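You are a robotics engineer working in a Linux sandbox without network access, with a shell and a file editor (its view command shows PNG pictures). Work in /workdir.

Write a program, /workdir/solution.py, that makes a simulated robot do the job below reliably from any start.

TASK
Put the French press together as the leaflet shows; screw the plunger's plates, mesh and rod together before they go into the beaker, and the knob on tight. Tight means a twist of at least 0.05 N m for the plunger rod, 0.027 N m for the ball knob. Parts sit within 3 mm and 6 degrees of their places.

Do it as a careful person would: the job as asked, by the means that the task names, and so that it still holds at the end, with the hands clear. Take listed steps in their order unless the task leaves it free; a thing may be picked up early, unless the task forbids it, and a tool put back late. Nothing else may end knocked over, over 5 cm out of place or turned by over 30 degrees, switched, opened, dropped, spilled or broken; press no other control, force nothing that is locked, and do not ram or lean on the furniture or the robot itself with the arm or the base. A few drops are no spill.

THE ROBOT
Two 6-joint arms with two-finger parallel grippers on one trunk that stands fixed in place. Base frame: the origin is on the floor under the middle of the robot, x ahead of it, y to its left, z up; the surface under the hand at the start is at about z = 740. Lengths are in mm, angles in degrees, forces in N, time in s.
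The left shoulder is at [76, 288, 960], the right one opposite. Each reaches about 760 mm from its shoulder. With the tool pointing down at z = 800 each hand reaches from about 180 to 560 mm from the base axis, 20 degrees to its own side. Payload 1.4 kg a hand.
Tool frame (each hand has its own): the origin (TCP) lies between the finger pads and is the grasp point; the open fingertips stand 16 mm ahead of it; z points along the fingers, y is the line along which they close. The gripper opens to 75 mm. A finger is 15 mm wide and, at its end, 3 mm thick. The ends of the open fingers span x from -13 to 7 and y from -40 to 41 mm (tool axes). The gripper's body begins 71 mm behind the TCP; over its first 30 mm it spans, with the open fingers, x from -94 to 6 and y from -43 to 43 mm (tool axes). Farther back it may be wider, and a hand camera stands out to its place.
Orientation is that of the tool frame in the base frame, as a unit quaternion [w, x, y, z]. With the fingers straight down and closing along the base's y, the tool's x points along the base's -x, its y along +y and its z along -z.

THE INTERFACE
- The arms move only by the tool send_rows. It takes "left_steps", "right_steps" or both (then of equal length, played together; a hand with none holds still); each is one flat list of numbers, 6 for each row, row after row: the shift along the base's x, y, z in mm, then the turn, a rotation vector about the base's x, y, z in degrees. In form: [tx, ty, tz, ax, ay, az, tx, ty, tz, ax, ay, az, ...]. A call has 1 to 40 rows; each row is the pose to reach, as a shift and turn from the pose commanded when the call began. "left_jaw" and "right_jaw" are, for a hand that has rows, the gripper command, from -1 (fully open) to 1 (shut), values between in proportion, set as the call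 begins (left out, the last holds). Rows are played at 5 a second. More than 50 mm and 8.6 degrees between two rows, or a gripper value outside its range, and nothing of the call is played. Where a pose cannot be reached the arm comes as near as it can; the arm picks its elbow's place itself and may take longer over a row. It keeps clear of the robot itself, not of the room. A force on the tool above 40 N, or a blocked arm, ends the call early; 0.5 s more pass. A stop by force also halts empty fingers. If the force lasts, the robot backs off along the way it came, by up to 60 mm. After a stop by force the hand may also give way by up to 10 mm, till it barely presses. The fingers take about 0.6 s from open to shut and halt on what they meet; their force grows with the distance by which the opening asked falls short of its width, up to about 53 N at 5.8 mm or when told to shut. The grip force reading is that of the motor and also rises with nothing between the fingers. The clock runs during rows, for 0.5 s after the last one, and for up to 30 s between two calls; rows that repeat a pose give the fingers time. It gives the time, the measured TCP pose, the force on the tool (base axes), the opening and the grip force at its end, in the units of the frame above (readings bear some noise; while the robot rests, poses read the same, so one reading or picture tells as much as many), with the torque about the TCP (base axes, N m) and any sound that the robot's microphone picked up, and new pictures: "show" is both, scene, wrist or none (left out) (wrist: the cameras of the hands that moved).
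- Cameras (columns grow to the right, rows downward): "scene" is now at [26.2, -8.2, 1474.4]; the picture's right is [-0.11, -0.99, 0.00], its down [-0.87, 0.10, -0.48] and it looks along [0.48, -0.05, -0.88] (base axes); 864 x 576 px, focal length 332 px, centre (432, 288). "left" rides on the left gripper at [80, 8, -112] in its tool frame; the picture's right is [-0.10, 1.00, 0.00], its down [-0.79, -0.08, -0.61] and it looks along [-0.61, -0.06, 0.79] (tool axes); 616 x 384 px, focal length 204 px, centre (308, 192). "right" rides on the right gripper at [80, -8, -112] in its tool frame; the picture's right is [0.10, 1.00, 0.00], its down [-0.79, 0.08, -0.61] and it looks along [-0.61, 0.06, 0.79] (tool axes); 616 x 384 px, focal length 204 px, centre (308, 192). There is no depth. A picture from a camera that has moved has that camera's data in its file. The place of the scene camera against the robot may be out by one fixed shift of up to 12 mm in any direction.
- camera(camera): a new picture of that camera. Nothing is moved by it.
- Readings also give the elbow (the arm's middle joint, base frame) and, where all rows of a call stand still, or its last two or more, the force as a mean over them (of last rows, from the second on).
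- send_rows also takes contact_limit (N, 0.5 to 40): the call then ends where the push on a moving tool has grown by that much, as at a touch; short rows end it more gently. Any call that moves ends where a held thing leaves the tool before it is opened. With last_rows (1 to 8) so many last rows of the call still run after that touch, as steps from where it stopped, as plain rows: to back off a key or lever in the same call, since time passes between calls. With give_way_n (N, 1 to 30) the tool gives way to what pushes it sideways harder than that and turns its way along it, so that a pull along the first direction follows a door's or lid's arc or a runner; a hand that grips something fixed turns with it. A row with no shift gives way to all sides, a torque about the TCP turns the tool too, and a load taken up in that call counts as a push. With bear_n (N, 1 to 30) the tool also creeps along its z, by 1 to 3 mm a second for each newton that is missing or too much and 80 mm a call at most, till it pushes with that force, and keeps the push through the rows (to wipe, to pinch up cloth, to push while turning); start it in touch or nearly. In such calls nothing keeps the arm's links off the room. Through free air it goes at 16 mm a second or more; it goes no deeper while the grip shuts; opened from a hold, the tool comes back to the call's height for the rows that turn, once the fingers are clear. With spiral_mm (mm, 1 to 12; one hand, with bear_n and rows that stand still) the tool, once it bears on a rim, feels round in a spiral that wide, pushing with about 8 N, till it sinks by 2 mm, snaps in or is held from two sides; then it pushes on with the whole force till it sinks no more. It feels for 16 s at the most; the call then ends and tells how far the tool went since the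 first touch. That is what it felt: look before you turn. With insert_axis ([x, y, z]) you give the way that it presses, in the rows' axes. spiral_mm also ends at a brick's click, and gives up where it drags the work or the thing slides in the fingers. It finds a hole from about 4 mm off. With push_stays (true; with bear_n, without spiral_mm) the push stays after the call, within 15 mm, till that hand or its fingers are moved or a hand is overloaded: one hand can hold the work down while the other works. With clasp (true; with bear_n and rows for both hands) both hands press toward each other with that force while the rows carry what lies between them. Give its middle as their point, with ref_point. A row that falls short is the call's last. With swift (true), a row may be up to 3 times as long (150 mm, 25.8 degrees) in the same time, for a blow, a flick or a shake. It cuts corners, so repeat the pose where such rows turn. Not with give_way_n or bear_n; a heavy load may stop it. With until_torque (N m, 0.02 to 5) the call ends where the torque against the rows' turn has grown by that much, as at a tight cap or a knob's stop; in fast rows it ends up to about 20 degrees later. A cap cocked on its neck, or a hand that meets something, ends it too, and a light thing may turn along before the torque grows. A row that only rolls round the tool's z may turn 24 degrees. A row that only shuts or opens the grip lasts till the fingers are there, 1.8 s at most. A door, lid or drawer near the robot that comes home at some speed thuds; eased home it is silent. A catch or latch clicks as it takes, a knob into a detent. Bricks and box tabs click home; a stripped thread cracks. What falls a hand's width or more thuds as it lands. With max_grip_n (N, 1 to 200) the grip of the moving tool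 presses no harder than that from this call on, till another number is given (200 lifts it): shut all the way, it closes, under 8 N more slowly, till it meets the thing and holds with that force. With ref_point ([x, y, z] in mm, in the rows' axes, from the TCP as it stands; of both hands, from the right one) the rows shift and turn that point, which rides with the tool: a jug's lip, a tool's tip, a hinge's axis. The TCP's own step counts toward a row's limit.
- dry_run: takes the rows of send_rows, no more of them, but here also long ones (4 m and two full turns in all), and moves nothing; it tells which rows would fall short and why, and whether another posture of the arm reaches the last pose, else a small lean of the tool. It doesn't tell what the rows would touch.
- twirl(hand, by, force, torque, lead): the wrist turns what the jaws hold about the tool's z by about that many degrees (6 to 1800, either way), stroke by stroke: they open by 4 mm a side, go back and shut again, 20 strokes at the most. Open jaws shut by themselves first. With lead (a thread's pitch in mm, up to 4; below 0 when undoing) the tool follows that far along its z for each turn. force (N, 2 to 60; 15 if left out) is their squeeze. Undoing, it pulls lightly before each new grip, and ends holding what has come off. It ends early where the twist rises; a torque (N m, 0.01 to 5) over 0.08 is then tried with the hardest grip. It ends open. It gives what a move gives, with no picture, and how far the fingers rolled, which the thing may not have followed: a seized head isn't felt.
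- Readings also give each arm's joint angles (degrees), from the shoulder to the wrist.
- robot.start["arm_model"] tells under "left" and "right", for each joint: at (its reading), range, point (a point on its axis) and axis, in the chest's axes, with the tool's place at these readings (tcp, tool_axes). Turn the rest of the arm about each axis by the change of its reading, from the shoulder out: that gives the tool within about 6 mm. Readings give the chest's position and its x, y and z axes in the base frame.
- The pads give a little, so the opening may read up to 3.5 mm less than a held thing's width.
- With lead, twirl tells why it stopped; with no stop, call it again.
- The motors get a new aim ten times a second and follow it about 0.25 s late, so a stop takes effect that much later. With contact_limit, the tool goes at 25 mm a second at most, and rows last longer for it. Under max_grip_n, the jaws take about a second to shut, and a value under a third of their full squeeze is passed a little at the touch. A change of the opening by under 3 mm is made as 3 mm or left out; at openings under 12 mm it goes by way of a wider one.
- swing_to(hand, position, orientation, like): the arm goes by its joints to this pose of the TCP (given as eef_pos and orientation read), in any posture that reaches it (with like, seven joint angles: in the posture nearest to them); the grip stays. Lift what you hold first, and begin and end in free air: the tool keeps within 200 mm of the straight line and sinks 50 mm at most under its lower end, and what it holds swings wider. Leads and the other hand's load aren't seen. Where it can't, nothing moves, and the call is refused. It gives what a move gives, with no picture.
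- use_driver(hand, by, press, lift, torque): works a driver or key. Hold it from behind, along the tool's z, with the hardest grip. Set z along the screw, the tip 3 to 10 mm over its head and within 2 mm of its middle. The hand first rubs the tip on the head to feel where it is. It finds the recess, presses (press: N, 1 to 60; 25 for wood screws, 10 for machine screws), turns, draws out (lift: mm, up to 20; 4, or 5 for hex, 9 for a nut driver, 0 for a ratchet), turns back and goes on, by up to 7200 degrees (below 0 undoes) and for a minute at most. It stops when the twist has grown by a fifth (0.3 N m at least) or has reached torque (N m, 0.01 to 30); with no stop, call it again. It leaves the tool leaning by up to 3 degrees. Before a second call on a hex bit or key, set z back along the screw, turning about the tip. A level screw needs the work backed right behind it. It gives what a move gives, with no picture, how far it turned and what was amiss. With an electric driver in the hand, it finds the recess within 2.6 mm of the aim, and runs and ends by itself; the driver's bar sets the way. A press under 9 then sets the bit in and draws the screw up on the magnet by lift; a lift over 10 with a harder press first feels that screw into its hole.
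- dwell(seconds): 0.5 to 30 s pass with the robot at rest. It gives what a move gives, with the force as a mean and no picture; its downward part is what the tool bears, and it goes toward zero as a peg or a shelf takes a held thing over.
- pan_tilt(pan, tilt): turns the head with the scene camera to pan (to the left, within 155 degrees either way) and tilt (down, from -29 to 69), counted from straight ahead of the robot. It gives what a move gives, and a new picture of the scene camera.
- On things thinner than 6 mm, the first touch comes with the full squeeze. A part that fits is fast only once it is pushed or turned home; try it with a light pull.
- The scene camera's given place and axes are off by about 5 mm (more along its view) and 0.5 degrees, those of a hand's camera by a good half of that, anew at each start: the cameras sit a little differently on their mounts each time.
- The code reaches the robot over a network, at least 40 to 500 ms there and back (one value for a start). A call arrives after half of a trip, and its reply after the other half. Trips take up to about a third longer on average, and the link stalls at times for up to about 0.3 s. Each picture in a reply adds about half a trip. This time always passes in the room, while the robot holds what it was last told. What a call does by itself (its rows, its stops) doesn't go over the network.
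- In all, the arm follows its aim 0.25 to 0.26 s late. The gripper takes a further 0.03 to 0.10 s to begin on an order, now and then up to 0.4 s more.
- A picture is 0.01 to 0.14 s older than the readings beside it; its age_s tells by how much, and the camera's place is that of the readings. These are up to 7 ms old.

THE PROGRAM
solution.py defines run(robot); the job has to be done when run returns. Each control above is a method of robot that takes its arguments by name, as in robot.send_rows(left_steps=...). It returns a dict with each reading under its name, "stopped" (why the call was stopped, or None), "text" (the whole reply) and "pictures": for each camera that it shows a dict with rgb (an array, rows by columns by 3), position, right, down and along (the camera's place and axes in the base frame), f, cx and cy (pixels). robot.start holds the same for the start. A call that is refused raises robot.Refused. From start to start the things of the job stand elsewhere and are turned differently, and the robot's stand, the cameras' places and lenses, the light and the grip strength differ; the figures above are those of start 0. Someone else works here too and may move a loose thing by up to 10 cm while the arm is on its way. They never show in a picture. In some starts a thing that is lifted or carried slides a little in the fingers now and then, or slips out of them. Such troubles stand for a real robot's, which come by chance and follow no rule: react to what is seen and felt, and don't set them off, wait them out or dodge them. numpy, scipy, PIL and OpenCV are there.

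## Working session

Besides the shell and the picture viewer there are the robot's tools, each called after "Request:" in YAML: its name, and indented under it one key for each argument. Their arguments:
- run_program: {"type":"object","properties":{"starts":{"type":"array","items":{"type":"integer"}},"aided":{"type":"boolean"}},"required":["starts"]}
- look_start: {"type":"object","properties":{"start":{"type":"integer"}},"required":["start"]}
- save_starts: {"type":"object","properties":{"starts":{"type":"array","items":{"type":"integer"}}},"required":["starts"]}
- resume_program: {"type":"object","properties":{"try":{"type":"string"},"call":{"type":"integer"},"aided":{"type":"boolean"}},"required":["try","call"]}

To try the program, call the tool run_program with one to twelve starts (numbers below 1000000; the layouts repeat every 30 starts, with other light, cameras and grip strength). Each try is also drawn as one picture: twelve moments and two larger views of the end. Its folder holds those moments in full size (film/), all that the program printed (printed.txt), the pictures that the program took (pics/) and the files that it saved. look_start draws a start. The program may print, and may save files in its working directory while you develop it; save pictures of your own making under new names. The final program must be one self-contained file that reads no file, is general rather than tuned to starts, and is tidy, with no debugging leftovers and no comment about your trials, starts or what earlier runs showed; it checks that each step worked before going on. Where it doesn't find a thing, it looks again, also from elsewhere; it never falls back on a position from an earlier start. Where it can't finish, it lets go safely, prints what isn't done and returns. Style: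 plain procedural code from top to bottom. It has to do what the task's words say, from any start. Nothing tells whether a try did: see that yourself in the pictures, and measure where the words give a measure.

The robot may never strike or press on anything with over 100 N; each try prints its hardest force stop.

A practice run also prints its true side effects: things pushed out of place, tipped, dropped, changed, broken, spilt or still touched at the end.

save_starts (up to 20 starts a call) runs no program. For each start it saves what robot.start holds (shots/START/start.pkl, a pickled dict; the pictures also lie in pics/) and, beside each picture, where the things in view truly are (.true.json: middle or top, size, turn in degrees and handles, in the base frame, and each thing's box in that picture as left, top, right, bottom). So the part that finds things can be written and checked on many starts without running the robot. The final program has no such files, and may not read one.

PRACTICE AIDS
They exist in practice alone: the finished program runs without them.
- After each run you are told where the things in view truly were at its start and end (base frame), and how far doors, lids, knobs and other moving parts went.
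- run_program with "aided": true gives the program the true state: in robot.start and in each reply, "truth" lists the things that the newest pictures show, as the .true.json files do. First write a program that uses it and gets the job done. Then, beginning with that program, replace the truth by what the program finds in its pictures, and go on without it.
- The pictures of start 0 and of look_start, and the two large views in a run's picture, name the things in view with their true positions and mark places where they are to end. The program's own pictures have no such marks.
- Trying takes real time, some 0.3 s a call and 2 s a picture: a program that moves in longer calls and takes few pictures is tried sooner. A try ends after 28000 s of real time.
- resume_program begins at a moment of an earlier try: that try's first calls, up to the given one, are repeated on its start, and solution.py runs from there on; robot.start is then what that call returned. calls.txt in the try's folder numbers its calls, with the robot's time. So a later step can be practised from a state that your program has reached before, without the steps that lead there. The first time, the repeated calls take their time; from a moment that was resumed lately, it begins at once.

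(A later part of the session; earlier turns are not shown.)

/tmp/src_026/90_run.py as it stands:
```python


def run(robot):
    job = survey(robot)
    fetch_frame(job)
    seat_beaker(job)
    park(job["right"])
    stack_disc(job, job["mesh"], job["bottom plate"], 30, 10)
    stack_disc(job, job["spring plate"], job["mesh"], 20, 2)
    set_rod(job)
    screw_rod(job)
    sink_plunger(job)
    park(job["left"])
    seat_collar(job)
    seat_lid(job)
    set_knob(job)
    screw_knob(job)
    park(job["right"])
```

```bash
cd /workdir; cat src/60_survey.py src/65_finding.py
```

```text
# ---------------------------------------------------------------- the first look round

def table_map(view, height=TABLE + 8):
    """The picture laid out on the table in cells of 2 mm, with the table's own colour as 1."""
    x, y = np.meshgrid(np.arange(120.0, 800, 2), np.arange(-660.0, 560, 2), indexing="ij")
    places = np.stack([x, y, np.full_like(x, height)], -1)
    pixels = project(view, places)
    seen = in_sight(view, places, pixels)
    colours = colours_at(view["image"], pixels)
    brightness = colours.sum(2) * seen
    white = np.median(colours[brightness > np.percentile(brightness[seen], 60)], axis=0)
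    return places, colours / white, seen


def find_tray(view, blue):
    """The pose of the blue or the teal tray in a picture, or None."""
    places, colours, seen = table_map(view)
    red, green, azure = np.moveaxis(colours, -1, 0)
    own = azure if blue else green
    mask = seen & ((own - red) / (own + red + 0.05) > 0.13) & ((azure > 1.1 * green) == blue)
    mask = cv2.morphologyEx(mask.astype(np.uint8), cv2.MORPH_OPEN, np.ones((3, 3), np.uint8))
    count, labels = cv2.connectedComponents(cv2.dilate(mask, np.ones((7, 7), np.uint8)))
    best, best_match = None, 0.55
    for label in range(1, count):
        cells = places[(labels == label) & (mask > 0)][:, :2].astype(np.float32)
        middle, size, angle = cv2.minAreaRect(cells)
        if 140 < min(size) and max(size) < 280:
            play = [30, 30, 30, 8, 8, 8] if "tool" in view else [30, 30, 8, 1, 1, 8]
            frame, match, points = fit(view, TRAY, pose([*middle, TABLE], rotation(UP * angle)), play, windows=(12, 12, 8, 5, 3, 2, 1.5))
            if match > best_match and points > 95:
                best, best_match = frame, match
    return best


def tray_sighting(view, blue, expected):
    """The outline of a tray in a view: points on the tray, their pixels and the edge's normals. None if unseen."""
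    seen = find_tray(view, blue)
    if seen is None:
        return None
    seen = seen @ pose(axes=rotation(UP * 90 * round((heading(expected[:2, 0]) - heading(seen[:2, 0])) / 90)))
    points, directions = edges_of(TRAY, seen, view)
    _, pixels, normals, shown = edge_lines(view, seen, points, directions)
    offsets, plain = nearest_edges(view, pixels, normals, 1.5)
    keep = np.flatnonzero(shown & (plain > 0.5) & (np.abs(offsets) < 0.8))[::3]
    return view, blue, points[keep], (pixels + normals * offsets[:, None])[keep], normals[keep]


def fit_arm(arm, trays):
    """Set the arm's errors so that the trays lie flat and in one place in all its sightings, and its touches are on the table.

    Gives the trays' places."""
    def apply(values):
        arm["offsets"] = values[:6]
        arm["stand"] = shifted(turned(np.eye(4), [0, values[9], 0], np.array([350, 0, 900])), values[6:9])
        return [pose([x, y, TABLE], rotation(UP * yaw)) for x, y, yaw in values[10:].reshape(2, 3)]

    def misses(values):
        places, result = apply(values), [values[:10] / [1.5, 2, 2, 4, 3, 4, 20, 20, 4, 1], (values[10:] - first) / 15]
        result.append([(carry(true_chain(arm, joints)[0], FINGERTIP)[2] - TABLE) / 0.3 for joints in arm["touches"]])
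        for view, blue, points, pixels, normals in arm["sightings"]:
            place_view(arm, view)
            result += [np.arcsinh(np.sum((project(view, carry(places[blue], points)) - pixels) * normals, 1)) / 2,
                       (view["tool"] - chain(arm, view["joints"])[0])[:3, 3] / 12]
        return np.concatenate(result)

    first = np.ravel([[*tray[:2, 3], heading(tray[:2, 0])] for tray in trays])
    return apply(least_squares(misses, np.r_[np.zeros(10), first], method="lm", ftol=1e-4, max_nfev=500).x)


def calibrate(arm, trays):
    """Find the camera's seat and the arm's errors from pictures of the teal and the blue tray.

    Gives the trays' poses as this hand sees them, and the views."""
    own = int(arm["side"] == "left")
    middle = trays[own][:3, 3] + 215 * UP
    stands = [(middle - back * level(bearing(arm, middle) + twist), twist)
              for back, twist in [(130, 0), (105, 35), (105, -35), (-20, 0), (150, 20), (60, -20), (60, 20)]]
    stands.insert(4, (np.array([330, (trays[0][1, 3] + trays[1][1, 3]) / 2, TABLE + 220]), 40 * arm["sign"]))
    sightings, views, best_mount = arm["sightings"], [], 0.0
    for place, twist in stands:
        picture = move(arm, facing(arm, place, twist), rest=2, look=True, opening=75)["picture"]
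        mount, match = fit_mount(arm, picture) if best_mount < 0.9 else (None, 0)
        if match > best_mount:
            arm["mount"], best_mount = mount, match
        views.append(hand_view(arm, picture))
        sightings += filter(None, (tray_sighting(views[-1], blue, trays[blue]) for blue in (0, 1)))
        enough = len(views) >= 5 and sum(sighting[1] == own for sighting in sightings) >= 3 and best_mount > 0.8
        if sightings and (enough or len(views) == 1):
            trays = fit_arm(arm, trays)
        if enough:
            return trays, [place_view(arm, view) for view in views]
    raise Mishap(f"the {arm['side']} hand's camera doesn't see its tray or its fingers well enough")


def touch_table(arm, places, radius, near, things):
    """Feel the table with the shut fingers, about radius from the shoulder at one of these places, and note the readings."""
    costs = np.abs(np.linalg.norm((places - arm["shoulder"])[:, :2], axis=1) - radius) + 0.6 * np.linalg.norm(places - near, axis=1)
    for place in places[np.argsort(costs)[:6000:12]]:
        tool = pose(place + UP * FINGERTIP[2], tool_axes(bearing(arm, place)))
        if room(hand_posts(arm, tool, 0), things) > 25:
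            travel(arm, shifted(tool, UP * 22), things, opening=0)
            height = lower(arm, FINGERTIP, place - UP * 16, 4, 4)
            if 2 < height < 30:
                arm["touches"].append(arm["joints"])
            shift_hand(arm, UP * 35, step=12)
            return


def scene_view(robot, pan=0, tilt=55):
    picture = robot.pan_tilt(pan=pan, tilt=tilt)["pictures"]["scene"]
    return view_of(picture, camera_of(picture))



# ---------------------------------------------------------------- the parts, and where they are

# How freely a part shifts and turns: where it stands, as the fingers shut on it, and once it hangs in them.
STANDING = [20, 20, 0.02, 0.05, 0.05, 5]
GRIPPED = [3, 3, 0.1, 0.3, 0.3, 5]
CARRIED = [0.08, 0.08, 2, 0.7, 0.7, 2]


def new_part(name, shape, floor, plain, grip, depth, width, squeeze, aside=0.0):
    """A part that starts with its foot floor above the table; in a picture at least the share plain of its edges shows.

    It is gripped at the height grip, aside from its axis and depth beyond the TCP, where it has this width."""
    part = dict(name=name, shape=shape, floor=floor, plain=plain, grip=grip, depth=depth, width=width, squeeze=squeeze,
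                aside=aside, pose=None, in_hand=None, turns=0.0)
    part["stack"] = [part]
    return part


def spot(part, height):
    return carry(part["pose"], UP * height)


def bodies(parts):
    return [(part["shape"], part["pose"]) for part in parts]


def apart_from(job, *parts):
    """The known parts that are neither these nor joined to them."""
    return [part for part in job["parts"] if part["pose"] is not None and all(part["stack"] is not other["stack"] for other in parts)]


def put_at(part, frame):
    """Note a part's new pose; what is joined to it has gone along."""
    if part["pose"] is not None:
        motion = frame @ inverse(part["pose"])
        for other in part["stack"]:
            other["pose"] = motion @ other["pose"]
    part["pose"] = frame


def covering(part, *others):
    """What may hide some of a part: the things joined to it, and these others with theirs."""
    return bodies([member for group in (part, *others) for member in group["stack"] if member is not part])


def see_standing(view, part, reach, *others):
    """Renew a standing part's pose from a view. Tells whether it is there."""
    frame, match, _ = locate(view, part["shape"], part["pose"], reach, STANDING, covering(part, *others))
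    if match > part["plain"]:
        put_at(part, frame)
    return match > part["plain"]


def see_held(view, part, *others, play=CARRIED):
    """Renew a held part's pose from a view, also if it has slid or swung in the fingers. Tells whether it shows plainly."""
    put_at(part, view["tool"] @ part["in_hand"])
    shape, hidden, pivot = part["shape"], covering(part, *others), UP * part["grip"]
    frame, match, _ = fit(view, shape, part["pose"], play, hidden, (3, 2, 1.5, 1.5), pivot=pivot)
    if match < part["plain"] + 0.15:
        swing = view["tool"][:3, 1] * np.degrees(3.5 / max(shape["radius"], part["grip"]))
        candidates = [shifted(turned(part["pose"], swing * k, spot(part, part["grip"])), UP * rise)
                      for k in range(-3, 4) for rise in (4, 0, -4, -8, -12, -17)] if play is CARRIED else search(view, shape, part["pose"], 6, hidden)
        fits = [fit(view, shape, candidate, play, hidden, (3, 2, 1.5), pivot=pivot) for candidate in candidates]
        other, better, _ = max(fits, key=lambda result: result[1])
        if better > max(match, part["plain"]) + 0.15:
            frame, match = other, better
    if match > part["plain"]:
        put_at(part, frame)
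        part["in_hand"] = inverse(view["tool"]) @ frame
    return match > part["plain"]


def face_handle(part, views):
    """Turn the frame's pose so that its x points along the handle, whose outline the views show."""
    line = np.vstack([np.linspace(a, b, int(length(b - a) / 4), endpoint=False) for a, b in zip(HANDLE, HANDLE[1:])])
    directions = unit(np.gradient(line, axis=0))
    frames = [pose(part["pose"][:3, 3], rotation(UP * angle)) for angle in range(0, 360, 4)]
    scores = np.zeros(len(frames))
    for view in views:
        for k, frame in enumerate(frames):
            eye = view["camera"][:3, 3]
            across = 5.5 * unit(np.cross(directions, carry(inverse(frame), eye) - line))
            placed, pixels, normals, seen = edge_lines(view, frame, np.vstack([line + across, line - across]), np.vstack([directions] * 2))
            match = (pixel_values(view["field"], pixels) * (normals[:, 0] - 1j * normals[:, 1]) ** 2).real
            scores[k] += np.sum((match - 0.3) * (seen & ~hides(FRAME, frame, placed, eye)))
    part["pose"] = frames[scores.argmax()]


def find(job, part, views, centre, reach):
    """Search several views for a part that stands within reach of centre. Tells whether it was found."""
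    shape, others = part["shape"], apart_from(job, part)
    floor = TABLE + part["floor"] if part["pose"] is None else part["pose"][2, 3]
    tried, best, best_score = [], None, part["plain"] + 0.08
    for view in views:
        candidates = search(view, shape, pose([*centre[:2], floor]), reach, count=16)
        for candidate in [free for free in candidates if all(length((free - other["pose"])[:2, 3]) > 25 for other in others)][:4]:
            if any(length((candidate - old)[:2, 3]) < 5 for old in tried):
                continue
            tried.append(candidate)
            frames, matches, counts = zip(*[locate(other, shape, candidate, 4, STANDING, bodies(others)) for other in views])
            weights = np.array(counts) / (max(counts) + 1)
            weights = np.minimum(2 * weights, 1) * (np.array(counts) > 12)
            score = weights @ matches / max(weights.sum(), 2)
            if score > best_score:
                best, best_score = frames[np.argmax(weights * matches)], score
    if best is not None:
        put_at(part, best)
        if shape is FRAME:
            face_handle(part, views)
    return best is not None


def look_for(job, arm, part, centre, reach):
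    """Look round a place from above, and from more and more sides, till the part is found."""
    views = []
    for back, left, twist in [(90, 0, 25), (90, 0, -25), (150, 0, 0), (20, 0, 0), (70, 110, 0), (70, -110, 0)]:
        toward = bearing(arm, centre)
        place = np.r_[centre[:2], TABLE + 235] - back * level(toward) + left * level(toward + 90)
        radius = length((place - arm["shoulder"])[:2])
        place += (np.clip(radius, 200, 500) - radius) * level(bearing(arm, place))
        views.append(travel(arm, facing(arm, place, twist), apart_from(job), rest=2, look=True))
        if len(views) >= 2 and find(job, part, views, centre, reach * (1 if len(views) < 5 else 1.7)):
            return
    raise Mishap(f"the {part['name']} is not to be seen")
```

```bash
cd /workdir; cat src/70_skills.py
```

```text
# ---------------------------------------------------------------- taking, aiming and setting down

def planned_hold(part, pitch, side=1):
    """The pose that a part will have in a hand that takes it with this pitch."""
    axes = tool_axes(0, pitch)
    return inverse(pose([0, side * part["aside"], part["grip"]] - axes @ [-7 if part["aside"] else -2, 0, part["depth"]], axes))


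def holding(in_hand, yaw, place):
    """The pose of a tool that faces yaw and holds its load upright, with the foot at place."""
    up = in_hand[:3, 2]
    forward = unit(np.cross([0, 1, 0], up))
    axes = rotation(UP * yaw) @ np.array([forward, np.cross(up, forward), up])
    return pose(place - axes @ in_hand[:3, 3], axes)


def best_stance(arm, holds, place, rise, opening, things):
    """Of these holds, the first that reaches from place up by rise, and a yaw at which the hand has room."""
    options = []
    for twist in (0, 15, -15, 30, -30, 45, -45, 60, -60, 80, -80):
        yaw = bearing(arm, place) + twist
        for hold in holds:
            tool = holding(hold, yaw, place)
            if reaches(arm, shifted(tool, UP * rise)) and reaches(arm, tool):
                gap = room(hand_posts(arm, tool, opening), things)
                if gap > 14:
                    return hold, yaw
                options.append((gap - abs(twist) / 30, hold, yaw))
                break
    if not options or max(option[0] for option in options) < -4:
        raise Mishap(f"the {arm['side']} hand can't get at {np.round(place)}")
    return max(options, key=lambda option: option[0])[1:]


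def holds_for(arm, part, highest, side=1):
    """The ways to hold a part, by rising pitch, in which the hand can bring its foot to the place highest."""
    holds = [planned_hold(part, pitch, side) for pitch in range(0, 52, 3)]
    while holds and not reaches(arm, holding(holds[0], bearing(arm, highest), highest)):
        holds.pop(0)
    return holds


def come_down_on(job, arm, part, holds, opening):
    """Bring the open fingers round a part, looking on the way. Tells whether it was where it had been seen."""
    hold, yaw = best_stance(arm, holds, spot(part, 0), 60, opening, apart_from(job, part))
    above = holding(hold, yaw, spot(part, 60))
    if not see_standing(travel(arm, above, apart_from(job), opening=opening, rest=2, look=True), part, 16):
        return False
    if not see_standing(move(arm, holding(hold, yaw, spot(part, 34 if part["grip"] > 50 else 18)), rest=2, look=True), part, 4):
        return False
    goal = holding(hold, yaw, spot(part, 0))
    shift_hand(arm, goal[:3, 3] - tool_pose(arm)[:3, 3], step=8)
    steer(arm, np.zeros(3), goal[:3, 3], 1.0)
    return see_standing(look_now(arm), part, 3)


def take(job, arm, part, highest, side=1):
    """Grip a part so that its foot can be brought to the place highest, and see how it lies in the hand."""
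    opening = min(75, part["width"] + 32)
    for _ in range(4):
        if arm["load"] is part:
            return
        if come_down_on(job, arm, part, holds_for(arm, part, highest, side), opening):
            view = set_fingers(arm, 0, max_grip_n=part["squeeze"], look=True)
            if grips(arm, part["width"]):
                arm["load"], part["in_hand"] = part, inverse(view["tool"]) @ part["pose"]
                see_held(view, part, play=GRIPPED)
                return
            set_fingers(arm, opening)
        shift_hand(arm, UP * 25, step=10)
        look_for(job, arm, part, spot(part, 0), 115)
    raise Mishap(f"the {part['name']} can't be gripped")


def check_load(arm, view, *others):
    """Make sure that the load is still in the hand, and see how it lies there."""
    if not grips(arm, arm["load"]["width"]):
        raise Mishap(f"the {arm['load']['name']} has slipped out of the fingers")
    see_held(view, arm["load"], *others)


def lift(arm, height):
    shift_hand(arm, UP * 14, step=4)
    check_load(arm, shift_hand(arm, UP * (height - 6), step=10, look=True))


def bring(job, arm, tip, guide, mouth, seat):
    """Carry the load to above the part guide, turned so that the hand has room down to where it will sit. Gives that yaw."""
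    load = arm["load"]
    for _ in range(3):
        yaw = best_stance(arm, [load["in_hand"]], spot(guide, seat), mouth - tip - seat + 10, 75, apart_from(job, load, guide))[1]
        ahead = within_reach(arm, holding(load["in_hand"], yaw, spot(guide, mouth - tip + 25) + 30 * level(yaw)))
        view = travel(arm, ahead, apart_from(job), rest=2, look=True)
        check_load(arm, view)
        if see_standing(view, guide, 16, load):
            move(arm, holding(load["in_hand"], yaw, spot(guide, mouth - tip + 10)), step=10)
            return yaw
        look_for(job, arm, guide, spot(guide, 0), 115)
    raise Mishap(f"the {guide['name']} isn't where it was seen")


def align(arm, tip, guide, target):
    """Bring the point at height tip of the load to target, given from the foot of the standing part guide."""
    load = arm["load"]
    for _ in range(5):
        view = look_now(arm)
        check_load(arm, view, guide)
        see_standing(view, guide, 3, load)
        goal = spot(guide, 0) + target
        if lean(load["pose"][:3, 2]) > 1.2:
            move(arm, turned(aim_pose(arm), righting(load["pose"][:3, 2]), spot(load, tip)))
        elif length((goal - spot(load, tip)) * [1, 1, 0.4]) < 0.9:
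            return
        steer(arm, carry(load["in_hand"], UP * tip), goal, 0.7)


def feel_down(arm, tip, guide, target, step, push):
    """Lower the load's point at height tip toward target. Gives the height that it gets to; both count from guide's foot."""
    return target[2] + lower(arm, carry(arm["load"]["in_hand"], UP * tip), spot(guide, 0) + target, step, push)


def thread_on(arm, tip, guide, mouth, least, most, yaw, push):
    """Lower the load's point at height tip through the mouth of guide, by least to most; where it catches, try beside.

    Tells how deep it went."""
    load = arm["load"]
    for ahead, left in [(0, 0), (0, 0), (1.4, 0), (-1.4, 0), (0, 1.4), (0, -1.4), (2.6, 0), (-2.6, 0), (1.5, 1.8), (-1.5, 1.8),
                        (1.5, -1.8), (-1.5, -1.8)]:
        beside = ahead * level(yaw) + left * level(yaw + 90)
        align(arm, tip, guide, beside + UP * (mouth + 4))
        depth = mouth - feel_down(arm, tip, guide, beside + UP * (mouth - most), 2.5, push)
        if depth > least:
            check_load(arm, look_now(arm), guide)
            if lean(load["pose"][:3, 2]) < 7:
                return depth
        elif abs(depth) > 1:
            sight = carry(load["in_hand"], UP * tip) - (arm["mount"] @ arm["given_mount"])[:3, 3]
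            load["in_hand"] = shifted(load["in_hand"], sight * np.clip(-depth, -4, 4) / abs(sight @ load["in_hand"][:3, 2]))
        steer(arm, carry(load["in_hand"], UP * tip), spot(guide, mouth + 6), 2)
    raise Mishap(f"the {load['name']} doesn't go onto the {guide['name']}")


def set_home(arm, tip, guide, seat, step):
    """Lower the load till its point at height tip rests seat above the foot of guide."""
    feel_down(arm, tip, guide, UP * (seat + 12), step, 6)
    if feel_down(arm, tip, guide, UP * (seat - 8), 3, 5.5) > seat + 4.5:
        raise Mishap(f"the {arm['load']['name']} doesn't go home")


def let_go(arm, rise):
    """Take the push off, open the fingers and rise. Gives a view from there."""
    lag = (aim_pose(arm) - tool_pose(arm))[2, 3]
    shift_hand(arm, UP * max(0.0, -lag - 2))
    set_fingers(arm, min(75, arm["load"]["width"] + 16))
    arm["load"] = None
    return shift_hand(arm, UP * rise, step=10, rest=2, look=True)


def join(load, guide, seat):
    """Note that the load now sits on guide, with its foot seat above that part's foot."""
    put_at(load, pose(spot(guide, seat), rotation(UP * heading(load["pose"][:2, 0]))))
    stack = guide["stack"] + load["stack"]
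    for part in stack:
        part["stack"] = stack


def sits(view, part, guide, seat, margin=0.0):
    """Whether a view shows a part upright on guide, with its foot seat above that part's foot, and hiding any holes in it."""
    put_at(part, pose(spot(guide, seat), rotation(UP * heading(part["pose"][:2, 0]))))
    bare = locate(view, guide["shape"], guide["pose"], 5, STANDING)[1] if guide["shape"]["holes"][0] else 0
    return locate(view, part["shape"], part["pose"], 5, STANDING, covering(part, guide))[1] > max(bare, part["plain"] + margin)


def pat_down(job, arm, part, opening):
    """Press a part flat with the fingertips, from a side at right angles to the one it was held from. Gives a view from above."""
    hold, yaw = pose(FINGERTIP, tool_axes(0)), bearing(arm, spot(part, 0))
    yaw = max((yaw + 80, yaw - 80), key=lambda yaw: room(hand_posts(arm, holding(hold, yaw, spot(part, 0)), opening), apart_from(job, part)))
    top = spot(part, part["shape"]["height"])
    travel(arm, within_reach(arm, holding(hold, yaw, top + UP * 28)), apart_from(job), opening=opening)
    steer(arm, FINGERTIP, top + UP * 24, 1.5)
    lower(arm, FINGERTIP, top - UP * 4, 4, 7)
    return shift_hand(arm, UP * 50, step=10, rest=2, look=True, opening=70)


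# ---------------------------------------------------------------- screwing

def wrist_sweep(arm, part):
    """A hold on a standing part, and the yaws between which the hand can turn it."""
    for half in (100, 90, 80, 65, 50):
        yaws = bearing(arm, spot(part, 0)) + np.linspace(half, -half, 9)
        for pitch in range(0, 22, 3):
            hold = planned_hold(part, pitch)
            if all(reaches(arm, holding(hold, yaw, spot(part, 0)), 4) for yaw in yaws[[4, 0, 8, 2, 6]]):
                return hold, yaws
    raise Mishap(f"the {arm['side']} hand can't turn the {part['name']} there")


def wind_to(arm, part, hold, yaw, **options):
    """Turn the open fingers round a part till the hand faces yaw."""
    now = heading(np.cross(aim_pose(arm)[:3, 1], UP))
    return move(arm, *[holding(hold, angle, spot(part, 0)) for angle in np.linspace(now, yaw, int(abs(yaw - now) / 25) + 2)[1:]], **options)


def grip_at(arm, part, guide, hold, yaw, width, squeeze):
    """Wind the open fingers to yaw, centre them on a part that stands on guide, and shut them."""
    if not see_standing(wind_to(arm, part, hold, yaw, rest=2, look=True), guide, 8):
        raise Mishap(f"the {guide['name']} isn't seen under the hand")
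    steer(arm, hold[:3, 3], spot(part, 0), 1.0)
    set_fingers(arm, 0, max_grip_n=squeeze)
    if not grips(arm, width):
        raise Mishap(f"the fingers missed the {part['name']}")


def run_down(arm, part, guide, seat, turns, squeeze):
    """With the open fingers round a part, spin it clockwise, stroke by stroke, down a thread of 1 mm pitch toward seat."""
    hold, yaws = wrist_sweep(arm, part)
    while part["turns"] < turns:
        grip_at(arm, part, guide, hold, yaws[0], part["width"], squeeze)
        sunk = carry(tool_pose(arm), hold[:3, 3])[2] - spot(part, 0)[2]
        move(arm, *[holding(hold, yaw, spot(part, sunk - 3)) for yaw in yaws])
        send(arm, [arm["aim"]] * 2, opening=part["width"] + 30)
        part["turns"] += (yaws[0] - yaws[-1]) / 360
        part["pose"][2, 3] = max(part["pose"][2, 3] - (yaws[0] - yaws[-1]) / 360, spot(guide, seat)[2])


def tighten(arm, part, guide, hold, yaw, width, force, torque):
    """Turn a part a short way while pressing it down, so that friction holds what it is screwed to.

    Tells whether the twist reached torque, or was so great that the holes of guide turned along."""
    grip_at(arm, part, guide, hold, yaw, width, 200)
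    path, spin = [arm["aim"]], heading(guide["pose"][:2, 0])
    for angle in range(2, 29, 2):
        path.append(solve(arm, turned(aim_pose(arm), -UP * angle, tool_pose(arm)[:3, 3]), path[-1])[0])
    send(arm, [pressing(arm, path[0], force * min(k / 7, 1)) for k in range(1, 10)])
    send(arm, [pressing(arm, joints, force) for joints in path], until_torque=torque)
    tight = arm["tight"]
    if not tight:
        send(arm, [pressing(arm, path[-1], force * k / 5) for k in range(4, -1, -1)])
    set_fingers(arm, width + 30)
    holes = guide["shape"]["holes"][0]
    if not tight and holes and see_standing(wind_to(arm, part, hold, yaw, rest=2, look=True), guide, 8):
        tight = abs(wrapped(heading(guide["pose"][:2, 0]) - spin, 360 / holes)) > 8
    return tight
```

```bash
cd /workdir; cat src/80_job.py src/90_run.py
```

```text
# ---------------------------------------------------------------- the job

def new_job(robot):
    parts = [new_part("frame", FRAME, 0, 0.33, 89, 5, 5.5, 200, 32.4), new_part("beaker", BEAKER, 4, 0.28, 113, 4, 60, 25),
             new_part("bottom plate", PLATE, 4, 0.55, 5, 10, 50, 30), new_part("mesh", MESH, 16, 0.52, 1, 9, 51.5, 30),
             new_part("spring plate", SPRING, 16, 0.48, 3, 10, 52, 30), new_part("rod", ROD_IN_SOCKET, 4, 0.42, 125, 0, 6, 200),
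             new_part("collar", COLLAR, 4, 0.3, 21, 12, 59.5, 25), new_part("lid", LID, 4, 0.48, 12, 10, 59.5, 25),
             new_part("knob", KNOB, 4, 0.48, 12.3, 6, 27.3, 200)]
    return dict(parts=parts, robot=robot, left=new_arm(robot, "left"), right=new_arm(robot, "right"), **{part["name"]: part for part in parts})


def survey(job):
    """Calibrate both arms and find the trays and all parts."""
    park(job["left"])
    park(job["right"])
    for pan, tilt in [(0, 55), (12, 48), (-12, 62), (0, 40)]:
        scene = job["scene"] = scene_view(job["robot"], pan, tilt)
        job["trays"] = [find_tray(scene, blue) for blue in (0, 1)]
        if all(tray is not None for tray in job["trays"]):
            break
    else:
        raise Mishap("the two trays are not to be seen")
    for side, names in [("left", ["bottom plate", "spring plate", "rod", "mesh"]), ("right", ["lid", "collar", "knob", "beaker"])]:
        arm = job[side]
        job["trays"], views = calibrate(arm, job["trays"])
        centre = job["trays"][side == "left"][:3, 3]
        for name in names:
            if not find(job, job[name], views[:4], centre, 100):
                look_for(job, arm, job[name], centre, 130)
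        if side == "left":
            park(arm)
    look_for(job, job["right"], job["frame"], (job["trays"][0] + job["trays"][1])[:3, 3] / 2, 140)
    job["place"] = work_place(job)
    for arm in (job["right"], job["left"]):
        for radius in (455, 300):
            touch_table(arm, free_places(job, 35, 30, 255), radius, job["place"], apart_from(job))
        fit_arm(arm, job["trays"])
        if arm is job["right"]:
            park(arm)


def free_places(job, from_edge, from_trays, from_robot):
    """The places on the table that keep these distances from its edge, from the trays and from the robot."""
    places, colours, seen = table_map(job["scene"], TABLE)
    _, labels = cv2.connectedComponents((~seen | (colours.mean(2) < 0.5)).astype(np.uint8))
    floor = np.isin(labels, labels[0][labels[0] > 0])
    free = 2 * cv2.distanceTransform(np.pad(~floor, 1).astype(np.uint8), cv2.DIST_L2, 5)[1:-1, 1:-1] > from_edge
    for tray in job["trays"]:
        free &= np.linalg.norm(np.maximum(np.abs(carry(inverse(tray), places)[..., :2]) - 100, 0), axis=2) > from_trays
    return places[free & (places[..., 0] > from_robot)]


def work_place(job):
    """The free place on the table that is nearest to both shoulders."""
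    places = free_places(job, 80, 58, 300)
    free = np.ones(len(places), bool)
    for part in apart_from(job, job["frame"]):
        free &= np.linalg.norm((places - spot(part, 0))[:, :2], axis=1) > part["shape"]["radius"] + 95
    left, right = (np.linalg.norm((places - job[side]["shoulder"])[:, :2], axis=1) for side in ("left", "right"))
    return places[free][np.maximum(right, left - 35)[free].argmin()] if free.any() else spot(job["frame"], 0)


def fetch_frame(job):
    """Stand the frame where both hands can work above it."""
    frame, place = job["frame"], job["place"]
    arm, other = sorted((job["left"], job["right"]), key=lambda arm: (arm["load"] is None, length(spot(frame, 0) - arm["shoulder"])))
    if arm["load"] is None and length((place - spot(frame, 0))[:2]) < 25:
        return
    clear_away(other)
    side = 1 if frame["pose"][:3, 0] @ level(bearing(arm, spot(frame, 0)) + 90) < 0 else -1
    take(job, arm, frame, place + UP * 40, side)
    lift(arm, 25)
    yaw = best_stance(arm, [frame["in_hand"]], place, 30, 36, apart_from(job, frame))[1]
    check_load(arm, travel(arm, holding(frame["in_hand"], yaw, place + UP * 25), apart_from(job), look=True))
    move(arm, holding(frame["in_hand"], yaw, place + UP * 8), step=8)
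    lower(arm, frame["in_hand"][:3, 3], place - UP * 10, 3, 4)
    put_at(frame, pose(place, rotation(UP * heading((tool_pose(arm) @ frame["in_hand"])[:2, 0]))))
    if not see_standing(let_go(arm, 55), frame, 12):
        look_for(job, arm, frame, place, 60)


def seat_beaker(job):
    arm, beaker, frame = job["right"], job["beaker"], job["frame"]
    clear_away(job["left"])
    take(job, arm, beaker, spot(frame, 115))
    lift(arm, 30)
    yaw = bring(job, arm, 0, frame, 98, 10)
    thread_on(arm, 0, frame, 98, 5, 10, yaw, 5.5)
    set_home(arm, 0, frame, 10, 12)
    join(beaker, frame, 10)
    see_standing(let_go(arm, 50), frame, 6)


def stack_disc(job, disc, guide, mouth, seat):
    """Put the mesh or the spring plate on the bottom plate's stud, which ends mouth above the foot of guide."""
    arm = job["left"]
    clear_away(job["right"])
    take(job, arm, disc, spot(guide, mouth + 25))
    lift(arm, 35)
    yaw = bring(job, arm, 0, guide, mouth, seat)
    thread_on(arm, 0, guide, mouth, 6, 12, yaw, 3)
    view = let_go(arm, 50)
    if not sits(view, disc, guide, seat, 0.12):
        view = pat_down(job, arm, disc, 28)
        if not sits(view, disc, guide, seat):
            raise Mishap(f"the {disc['name']} doesn't lie on the {guide['name']}")
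    join(disc, guide, seat)
    see_standing(view, disc, 5)


def stack_mesh(job):
    stack_disc(job, job["mesh"], job["bottom plate"], 30, 10)


def stack_spring_plate(job):
    stack_disc(job, job["spring plate"], job["mesh"], 20, 2)


def set_rod(job):
    """Stand the rod on the stud, and leave the open fingers round it."""
    arm, rod, spring = job["left"], job["rod"], job["spring plate"]
    take(job, arm, rod, spot(spring, 43))
    rod["shape"] = ROD
    lift(arm, 35)
    yaw = bring(job, arm, 0, spring, 18, 6)
    if thread_on(arm, 0, spring, 18, 3, 15, yaw, 4) > 13:
        raise Mishap("the rod doesn't meet the stud")
    join(rod, spring, 12)
    let_go(arm, 0)


def screw_rod(job):
    """Run the rod down, then tighten it by its nut, with the hand leaning so that the shaft passes the palm."""
    arm, rod, spring = job["left"], job["rod"], job["spring plate"]
    by_nut = planned_hold(dict(rod, grip=25), -48)
    for turns in (6.4, 7.3, 8.4, 10):
        run_down(arm, rod, spring, 6, turns, 200)
        by_shaft, yaws = wrist_sweep(arm, rod)
        yaw = bearing(arm, spot(rod, 0)) + 112
        wind_to(arm, rod, by_shaft, yaws[0], opening=44)
        see_standing(move(arm, holding(by_nut, yaw, spot(rod, 100)), look=True), spring, 8)
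        see_standing(move(arm, holding(by_nut, yaw, spot(rod, 25)), step=10, look=True), spring, 8)
        tight = all([tighten(arm, rod, spring, by_nut, yaw, 14, force, torque) for force, torque in [(15, 0.07), (18, 0.085)]])
        move(arm, holding(by_nut, yaw, spot(rod, 100)), holding(by_shaft, yaws[0], spot(rod, 0)), step=12)
        if tight:
            wind_to(arm, rod, by_shaft, yaws[4])
            see_standing(shift_hand(arm, UP * 55, step=10, look=True), spring, 16)
            rod.update(shape=PLUNGER, pose=spring["pose"] @ pose(UP * 6), grip=115)
            return
    raise Mishap("the rod doesn't get tight")


def sink_plunger(job):
    arm, rod, frame = job["left"], job["rod"], job["frame"]
    take(job, arm, rod, spot(frame, 168))
    lift(arm, 35)
    yaw = bring(job, arm, -18, frame, 135, 31)
    thread_on(arm, -18, frame, 135, 12, 22, yaw, 5.5)
    set_home(arm, -18, frame, 13, 10)
    join(rod, frame, 31)
    see_standing(let_go(arm, 62), frame, 16)


def seat_collar(job):
    arm, collar, frame = job["right"], job["collar"], job["frame"]
    clear_away(job["left"])
    take(job, arm, collar, spot(frame, 200))
    lift(arm, 30)
    yaw = bring(job, arm, 0, frame, 186, 118.5)
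    move(arm, holding(collar["in_hand"], yaw, spot(frame, 145)), step=10)
    thread_on(arm, 0, frame, 135, 5, 10, yaw, 5.5)
    set_home(arm, 0, frame, 118.5, 4)
    view = let_go(arm, 72)
    if not sits(view, collar, frame, 118.5):
        raise Mishap("the collar doesn't sit in the beaker")
    join(collar, frame, 118.5)
    see_standing(view, collar, 5)


def seat_lid(job):
    arm, lid, collar = job["right"], job["lid"], job["collar"]
    take(job, arm, lid, spot(collar, 82))
    lift(arm, 30)
    yaw = bring(job, arm, 0, collar, 67.5, 18)
    thread_on(arm, 0, collar, 67.5, 6, 12, yaw, 4)
    set_home(arm, 0, collar, 18, 8)
    view = let_go(arm, 62)
    if not sits(view, lid, collar, 18):
        raise Mishap("the lid doesn't sit on the collar")
    join(lid, collar, 18)
    see_standing(view, lid, 5)


def set_knob(job):
    """Stand the knob on the rod's tip, whose height is first felt with the flat beside the knob's hole."""
    arm, knob, lid = job["right"], job["knob"], job["lid"]
    take(job, arm, knob, spot(lid, 64))
    lift(arm, 30)
    yaw = bring(job, arm, 0, lid, 49.5, 40)
    beside = 5.3 * level(yaw + 90)
    align(arm, 0, lid, beside + UP * 55)
    mouth = feel_down(arm, 0, lid, beside + UP * 42, 2, 3)
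    shift_hand(arm, UP * 10, step=5)
    if abs(mouth - 49.5) > 6 or thread_on(arm, 0, lid, mouth, 2, 8, yaw, 3) > 7:
        raise Mishap("the knob doesn't meet the rod's tip")
    join(knob, lid, 46)
    let_go(arm, 0)


def screw_knob(job):
    arm, knob, lid = job["right"], job["knob"], job["lid"]
    for turns in (6.4, 7.3, 8.4, 10):
        run_down(arm, knob, lid, 40, turns, 15)
        hold, yaws = wrist_sweep(arm, knob)
        if all([tighten(arm, knob, lid, hold, yaws[4] + 14, knob["width"], force, torque) for force, torque in [(14, 0.04), (17, 0.05)]]):
            view = shift_hand(arm, UP * 35, step=10, look=True)
            if see_standing(view, lid, 8) and sits(view, knob, lid, 40):
                return
            raise Mishap("the knob doesn't sit on the rod")
    raise Mishap("the knob doesn't get tight")


STEPS = [(survey, "finding the parts"), (fetch_frame, "standing the frame within reach"), (seat_beaker, "the beaker in the frame"),
         (stack_mesh, "the mesh on the bottom plate"), (stack_spring_plate, "the spring plate on the mesh"),
         (set_rod, "the rod on the stud"), (screw_rod, "screwing the rod tight"), (sink_plunger, "the plunger in the beaker"),
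         (seat_collar, "the collar in the beaker"), (seat_lid, "the lid on the collar"), (set_knob, "the knob on the rod"),
         (screw_knob, "screwing the knob tight")]


def recover(job):
    """After a mishap: raise the hands that are at work, and look for what has slipped out."""
    for arm in (job["left"], job["right"]):
        load = arm["load"]
        if load and grips(arm, load["width"]):
            shift_hand(arm, UP * 25, step=5)
        elif load:
            arm["load"] = None
            put_at(load, pose([*carry(tool_pose(arm), load["in_hand"][:3, 3])[:2], TABLE + load["floor"]]))
            set_fingers(arm, 75)
            look_for(job, arm, load, spot(load, 0), 115)
        else:
            set_fingers(arm, 75)


def run(robot):
    job = new_job(robot)
    for number, (step, _) in enumerate(STEPS):
        for attempt in range(3):
            try:
                if attempt:
                    recover(job)
                step(job)
                break
            except (Mishap, robot.Refused) as trouble:
                print(trouble)
        else:
            print("Not done:", "; ".join(words for _, words in STEPS[number:]))
            return
    park(job["right"])
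    print("The French press is together.")
```

```bash
cd /workdir; cat tools/hooks.py; cat tools/L; cat tools/state.py; cat tools/build.py; cat tools/lib.py; cat tools/show.py; cat tools/crop.py
```

```text
# ================= DEV HOOKS =================
import pickle as _pk, time as _time, traceback as _tb, base64 as _b64, zlib as _zl, sys as _sys
np.set_printoptions(precision=1,suppress=True,linewidth=220)
_LOG=open('log.txt','w'); _D=dict(T={},views=[],calls=0,t=0,last={},snap={}); _JOB={}
_NAMES={'frame':'copper frame','beaker':'glass beaker','mesh':'mesh disc','rod':'plunger rod','collar':'strainer collar','lid':'copper lid','knob':'ball knob'}
_SHAPES={'frame':FRAME,'beaker':BEAKER,'bottom plate':PLATE,'mesh':MESH,'spring plate':SPRING,'rod':ROD,'sock':ROD_IN_SOCKET,'plunger':PLUNGER,'collar':COLLAR,'lid':LID,'knob':KNOB}
def log(*a): print(f"[{_D['calls']} {_D['t']:.0f}]",*[np.round(x,2) if isinstance(x,(float,np.floating)) else x for x in a],file=_LOG,flush=True)
class _P(_pk.Pickler):
    def persistent_id(s,o):
        if isinstance(o,_Wrap): return 'robot'
        if isinstance(o,dict):
            for n,sh in _SHAPES.items():
                if o is sh: return n
            if 'field' in o: return 'view'
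def _snap():
    import io
    if _JOB:
        b=io.BytesIO(); _P(b).dump((_JOB['job'],_D['T'])); _D['snap'][_D['calls']]=_zl.compress(b.getvalue())
def restore(robot):
    import io
    class U(_pk.Unpickler):
        def persistent_load(s,i): return robot if i=='robot' else _SHAPES.get(i)
    job,T=U(io.BytesIO(_zl.decompress(_b64.b64decode(STATE)))).load(); _D['T']={**T,**_D['T']}; _JOB['job']=job; _D['calls']=STATE_CALL
    return job
class _Wrap:
    def __init__(s,r): s._r=r; s.start=r.start; s.Refused=r.Refused; s._t(r.start)
    def _t(s,r):
        for t in r.get('truth') or []: _D['T'][t['name']]=t
        if 't' in r: _D['t']=r['t']; _D['last']=r
    def __getattr__(s,n):
        def f(**k):
            _snap(); r=getattr(s._r,n)(**k); _D['calls']+=1; s._t(r)
            ex=[l for l in r['text'].split('\n') if not l.startswith(('t:','left_','right_','chest','head pan','taken'))and 'joints allow' not in l]
            if ex or r.get('stopped'): log('   >>',n,r.get('stopped'),ex)
            return r
        return f
def truth(n):
    t=_D['T'].get(_NAMES.get(n,n))
    if not t: return ''
    c=np.array([*t['centre'][:2],t['foot_top_z'][0]],float)
    if n=='frame': c-=21*level(t['yaw'])
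    return f"{c[0]:.0f} {c[1]:.0f} {c[2]:.0f} t{t.get('tilt')} y{t.get('yaw'):.0f}"
_hand_view=hand_view
def hand_view(arm,picture):
    v=_hand_view(arm,picture); v['id']=len(_D['views'])
    _D['views'].append(dict(picture=picture,side=arm['side'],camera=v['camera'],tool=v['tool'],opening=v['opening'],joints=v['joints'],call=_D['calls'],T=dict(_D['T']),fits=[],open=np.packbits(v['open']),fingers={k:np.packbits(m) for k,m in v['fingers'].items()}))
    return v
_calibrate=calibrate
def calibrate(arm,trays):
    trays,views=_calibrate(arm,trays)
    for v in views: _D['views'][v['id']].update(camera=v['camera'],tool=v['tool'])
    log('cal',arm['side'],arm['offsets'],arm['mount'][:3,3],len(views)); return trays,views
_run=run
def run(robot):
    t0=_time.time()
    try: _run(_Wrap(robot))
    except Exception: log(_tb.format_exc()); print(_tb.format_exc()[-200:])
    finally:
        log('real',_time.time()-t0,'cpu',_time.process_time()); _D.pop('last'); _pk.dump(_D,open('dev.pkl','wb'))
_fit=fit; _FITS=[]
def fit(*a,**k): r=_fit(*a,**k); _FITS.append(r); return r
_locate=locate
def locate(*a,**k): r=_locate(*a,**k); _FITS.append(r); return r
def _seen(fn,held):
    def f(view,part,*a,**k):
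        _FITS.clear(); ok=fn(view,part,*a,**k); fr,m,n=max([f for f in _FITS if f[0] is part['pose'] or np.allclose(f[0],part['pose'])] or _FITS,key=lambda f:f[1])
        if 'id' in view: _D['views'][view['id']]['fits'].append((_NAMES.get(part['name'],part['name']),fr.copy(),held,m,n,bool(ok)))
        log('  v%s'%view.get('id'),'held' if held else 'stand',part['name'],fr[:3,3],'m',m,n,'' if ok else 'NO!',*(('in',part['in_hand'][:3,3],part['in_hand'][:2,2]*57.3,'lean',round(lean(fr[:3,2]),1),'op',view['opening']) if held else ('y',round(heading(fr[:2,0])),'dz',round(_fit(view,part['shape'],fr,[20,20,5,.05,.05,5],covering(part,*a[1:]))[0][2,3]-fr[2,3],1))),'|',truth(part['name']))
        return ok
    return f
see_standing=_seen(see_standing,False); see_held=_seen(see_held,True)
_find=find
def find(job,part,views,*a,**k):
    _JOB['job']=job; ok=_find(job,part,views,*a,**k); log('find',part['name'],ok,[v['id'] for v in views],part['pose'][:3,3] if ok else '','|',truth(part['name'])); return ok
_send=send
def send(arm,*g,**k):
    r=_send(arm,*g,**k)
    if _D.get('verbose'): log('      mv',tool_pose(arm)[:3,3],'lag',(aim_pose(arm)-tool_pose(arm))[:3,3],'F',arm['force'],'op',arm['opening'],_D['last'][arm['side']+'_grasp_force'])
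    return r
def _logged(name):
    fn=globals()[name]
    def f(*a,**k):
        try: r=fn(*a,**k)
        except Exception as e:
            if 'parts' in a[0] and len(a)==1: log('!!!',name,repr(e),_tb.format_exc().split('\n')[-7:-2] if not isinstance(e,Mishap) else '')
            raise
        if name=='best_stance': log(name,'pitch',round(lean(-r[0][:3,2])),'twist',round(r[1]-bearing(a[0],a[2])))
        elif name=='fit_arm': log(name,a[0]['offsets'],a[0]['stand'][:3,3],[t[:2,3] for t in r],[round(carry(true_chain(a[0],j)[0],FINGERTIP)[2],1) for j in a[0]['touches']])
        elif name=='touch_table': log(name,carry(true_chain(a[0],a[0]['touches'][-1])[0],FINGERTIP))
        else: log(name.upper() if 'parts' in a[0] and len(a)==1 else name,*[x['name'] for x in a if isinstance(x,dict) and 'name' in x],'' if r is None or isinstance(r,dict) else r,rels() if name in ('grip_at','tighten','screw_rod','screw_knob') else '')
        return r
    globals()[name]=f
def rels():
    T=_D['T']; y=lambda n:T.get(n,{}).get('yaw',0)
    return f"r-b {wrapped(y('plunger rod')-y('bottom plate')):.0f} k-r {wrapped(y('ball knob')-y('plunger rod')):.0f} | {truth('rod')} | {truth('knob')}"
for _n in ['feel_down','take','best_stance','thread_on','let_go','grip_at','tighten','fit_arm','touch_table','sits','pat_down','recover']+[s.__name__ for s,_ in STEPS]:
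    if _n in globals(): _logged(_n)
STEPS=[(globals()[s.__name__],w) for s,w in STEPS]
#!/bin/bash
# tools/L run [from] [to] : compact log
sed -n "${2:-1},${3:-9999}p" /workdir/runs/$1*/log.txt | sed 's/\.0\b//g; s/  */ /g; s/\[ /[/g; s/ \]/]/g; s/, /,/g' | cut -c1-${W:-220}
import pickle,glob,sys,base64
D=pickle.load(open(glob.glob(f'/workdir/runs/{sys.argv[1]}*/dev.pkl')[0],'rb'))
open('/workdir/exp/state.py','w').write('STATE=%r\nSTATE_CALL=%s\n'%(base64.b64encode(D['snap'][int(sys.argv[2])]),sys.argv[-1]))
import glob,sys
s=''.join(open(f).read() for f in sorted(glob.glob('/workdir/src/*.py')))
for f in sys.argv[1:]: s+='\n'+open(f).read()
open('/workdir/solution.py','w').write(s.rstrip('\n')+'\n')
compile(s,'solution.py','exec')
import glob,pickle,sys,os
for _f in sorted(glob.glob('/workdir/src/*.py')): exec(compile(open(_f).read(),_f,'exec'))
np.set_printoptions(precision=2,suppress=True,linewidth=200)
SH={'copper frame':FRAME,'glass beaker':BEAKER,'bottom plate':PLATE,'mesh disc':MESH,'spring plate':SPRING,'plunger rod':ROD,'strainer collar':COLLAR,'copper lid':LID,'ball knob':KNOB,'blue tray':TRAY,'teal tray':TRAY}
def tpose(t):
    c=np.array([*t['centre'][:2],t['foot_top_z'][0]],float)
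    if t['name']=='copper frame': c-=21*level(t['yaw'])
    return pose(c,rotation(UP*t['yaw']))
def overlay(view,items,k=5,pad=10,size=None):
    "items: (shape,frame,others)"
    P=[]
    for it in items:
        pts,d=edges_of(it[0],it[1],view,it[2] if len(it)>2 else ())
        pl,px,n,seen=edge_lines(view,it[1],pts,d); P.append(px[seen])
    A=np.vstack(P)
    if len(A)==0: return np.zeros((20,20,3),np.uint8)
    lo=np.floor(A.min(0)-pad); hi=A.max(0)+pad
    if size: k=size/max(hi-lo)
    M=np.array([[1/k,0,lo[0]],[0,1/k,lo[1]]])
    im=cv2.warpAffine(view['image'],M,tuple(((hi-lo)*k).astype(int)),flags=cv2.INTER_CUBIC|cv2.WARP_INVERSE_MAP)
    im=np.ascontiguousarray((255*(np.clip(im,0,255)/255)**.7).astype(np.uint8)[...,::-1])
    for px,c in zip(P,[(0,255,0),(0,0,255),(255,0,255),(0,255,255)]*3):
        for p in (px-lo)*k: cv2.circle(im,(int(p[0]*4),int(p[1]*4)),4,c,-1,cv2.LINE_AA,2)
    return np.ascontiguousarray(im[::-1,::-1])
def sheet(ims,W=1800):
    rows=[[]];w=0
    for i in ims:
        if w+i.shape[1]>W and rows[-1]: rows.append([]);w=0
        rows[-1].append(i);w+=i.shape[1]+2
    R=[np.hstack([cv2.copyMakeBorder(i,0,max(j.shape[0] for j in r)-i.shape[0]+2,0,2,0) for i in r]) for r in rows]
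    return np.vstack([cv2.copyMakeBorder(r,0,0,0,max(j.shape[1] for j in R)-r.shape[1],0) for r in R])
def label(im,t): cv2.putText(im,t,(2,12),0,.42,(0,255,255),1,cv2.LINE_AA); return im
def load(run):
    D=pickle.load(open(glob.glob(f'/workdir/runs/{run}*/dev.pkl')[0] if not run.startswith('/') else run,'rb')); return D
def getview(D,i):
    e=D['views'][i]; v=view_of(e['picture'],e['camera']); un=lambda m:np.unpackbits(m).reshape(384,616)>0
    v.update(tool=e['tool'],joints=e['joints'],opening=e['opening'],open=un(e['open']),fingers={k:un(m) for k,m in e['fingers'].items()},T=e['T'])
    return v
_C={}
def refviews(tag,side=None):
    for (s,i),(t,sd,tool,cam) in pickle.load(open('/workdir/tools/ref010.pkl','rb')).items():
        if t==tag and side in(None,sd):
            if s not in _C: _C[s]=load(f'010_start{s}')
            v=getview(_C[s],i); v['tool']=tool; v['camera']=cam; v['T']=_C[s]['T']; v['s']=s; v['i']=i
            yield v
def crop(view,shape,frame,size=290,pad=8):
    pts,d=edges_of(shape,frame,view); A=project(view,carry(frame,pts)); lo=np.floor(A.min(0)-pad); hi=A.max(0)+pad; k=size/max(hi-lo)
    im=cv2.warpAffine(view['image'],np.array([[1/k,0,lo[0]],[0,1/k,lo[1]]]),tuple(((hi-lo)*k).astype(int)),flags=cv2.INTER_CUBIC|cv2.WARP_INVERSE_MAP)
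    return np.ascontiguousarray((255*(np.clip(im,0,255)/255)**.7).astype(np.uint8)[::-1,::-1,::-1])
exec(open('/workdir/tools/lib.py').read())
D=load(sys.argv[1]); size=int(sys.argv[2]); ims=[]
for a in sys.argv[3:]:
    raw=a.endswith('r'); i=int(a.rstrip('r')); v=getview(D,i); fits={f[0]:f[1] for f in D["views"][i]["fits"]}
    if raw or not fits:
        im=np.ascontiguousarray(np.asarray(D['views'][i]['picture']['rgb'])[::-1,::-1,::-1]); im=cv2.resize(im,None,fx=size/400,fy=size/400,interpolation=cv2.INTER_CUBIC)
    else:
        it=[(SH[n],p) for n,p in fits.items()]
        im=overlay(v,[(s,p,[o for o in it if o[1] is not p]) for s,p in it],size=size,pad=14)
    ims.append(label(im,a))
cv2.imwrite('/workdir/view/a.png',sheet(ims))
# crop.py RUN size ids : raw crops round the fingers
exec(open('/workdir/tools/lib.py').read())
ims=[]; size=int(sys.argv[1])
for a in sys.argv[2:]:
    if '_' in a: D=load(a); continue
    v=getview(D,int(a)); c=project(v,carry(v['tool'],[0,0,14])); h=int(os.environ.get('H',62))
    im=cv2.warpAffine(v['image'],np.array([[2*h/size,0,c[0]-h],[0,2*h/size,c[1]-h]]),(size,size),flags=cv2.INTER_CUBIC|cv2.WARP_INVERSE_MAP)
    ims.append(label(np.ascontiguousarray((255*(np.clip(im,0,255)/255)**.75).astype(np.uint8)[::-1,::-1,::-1]),a))
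cv2.imwrite('/workdir/view/a.png',sheet(ims))
```

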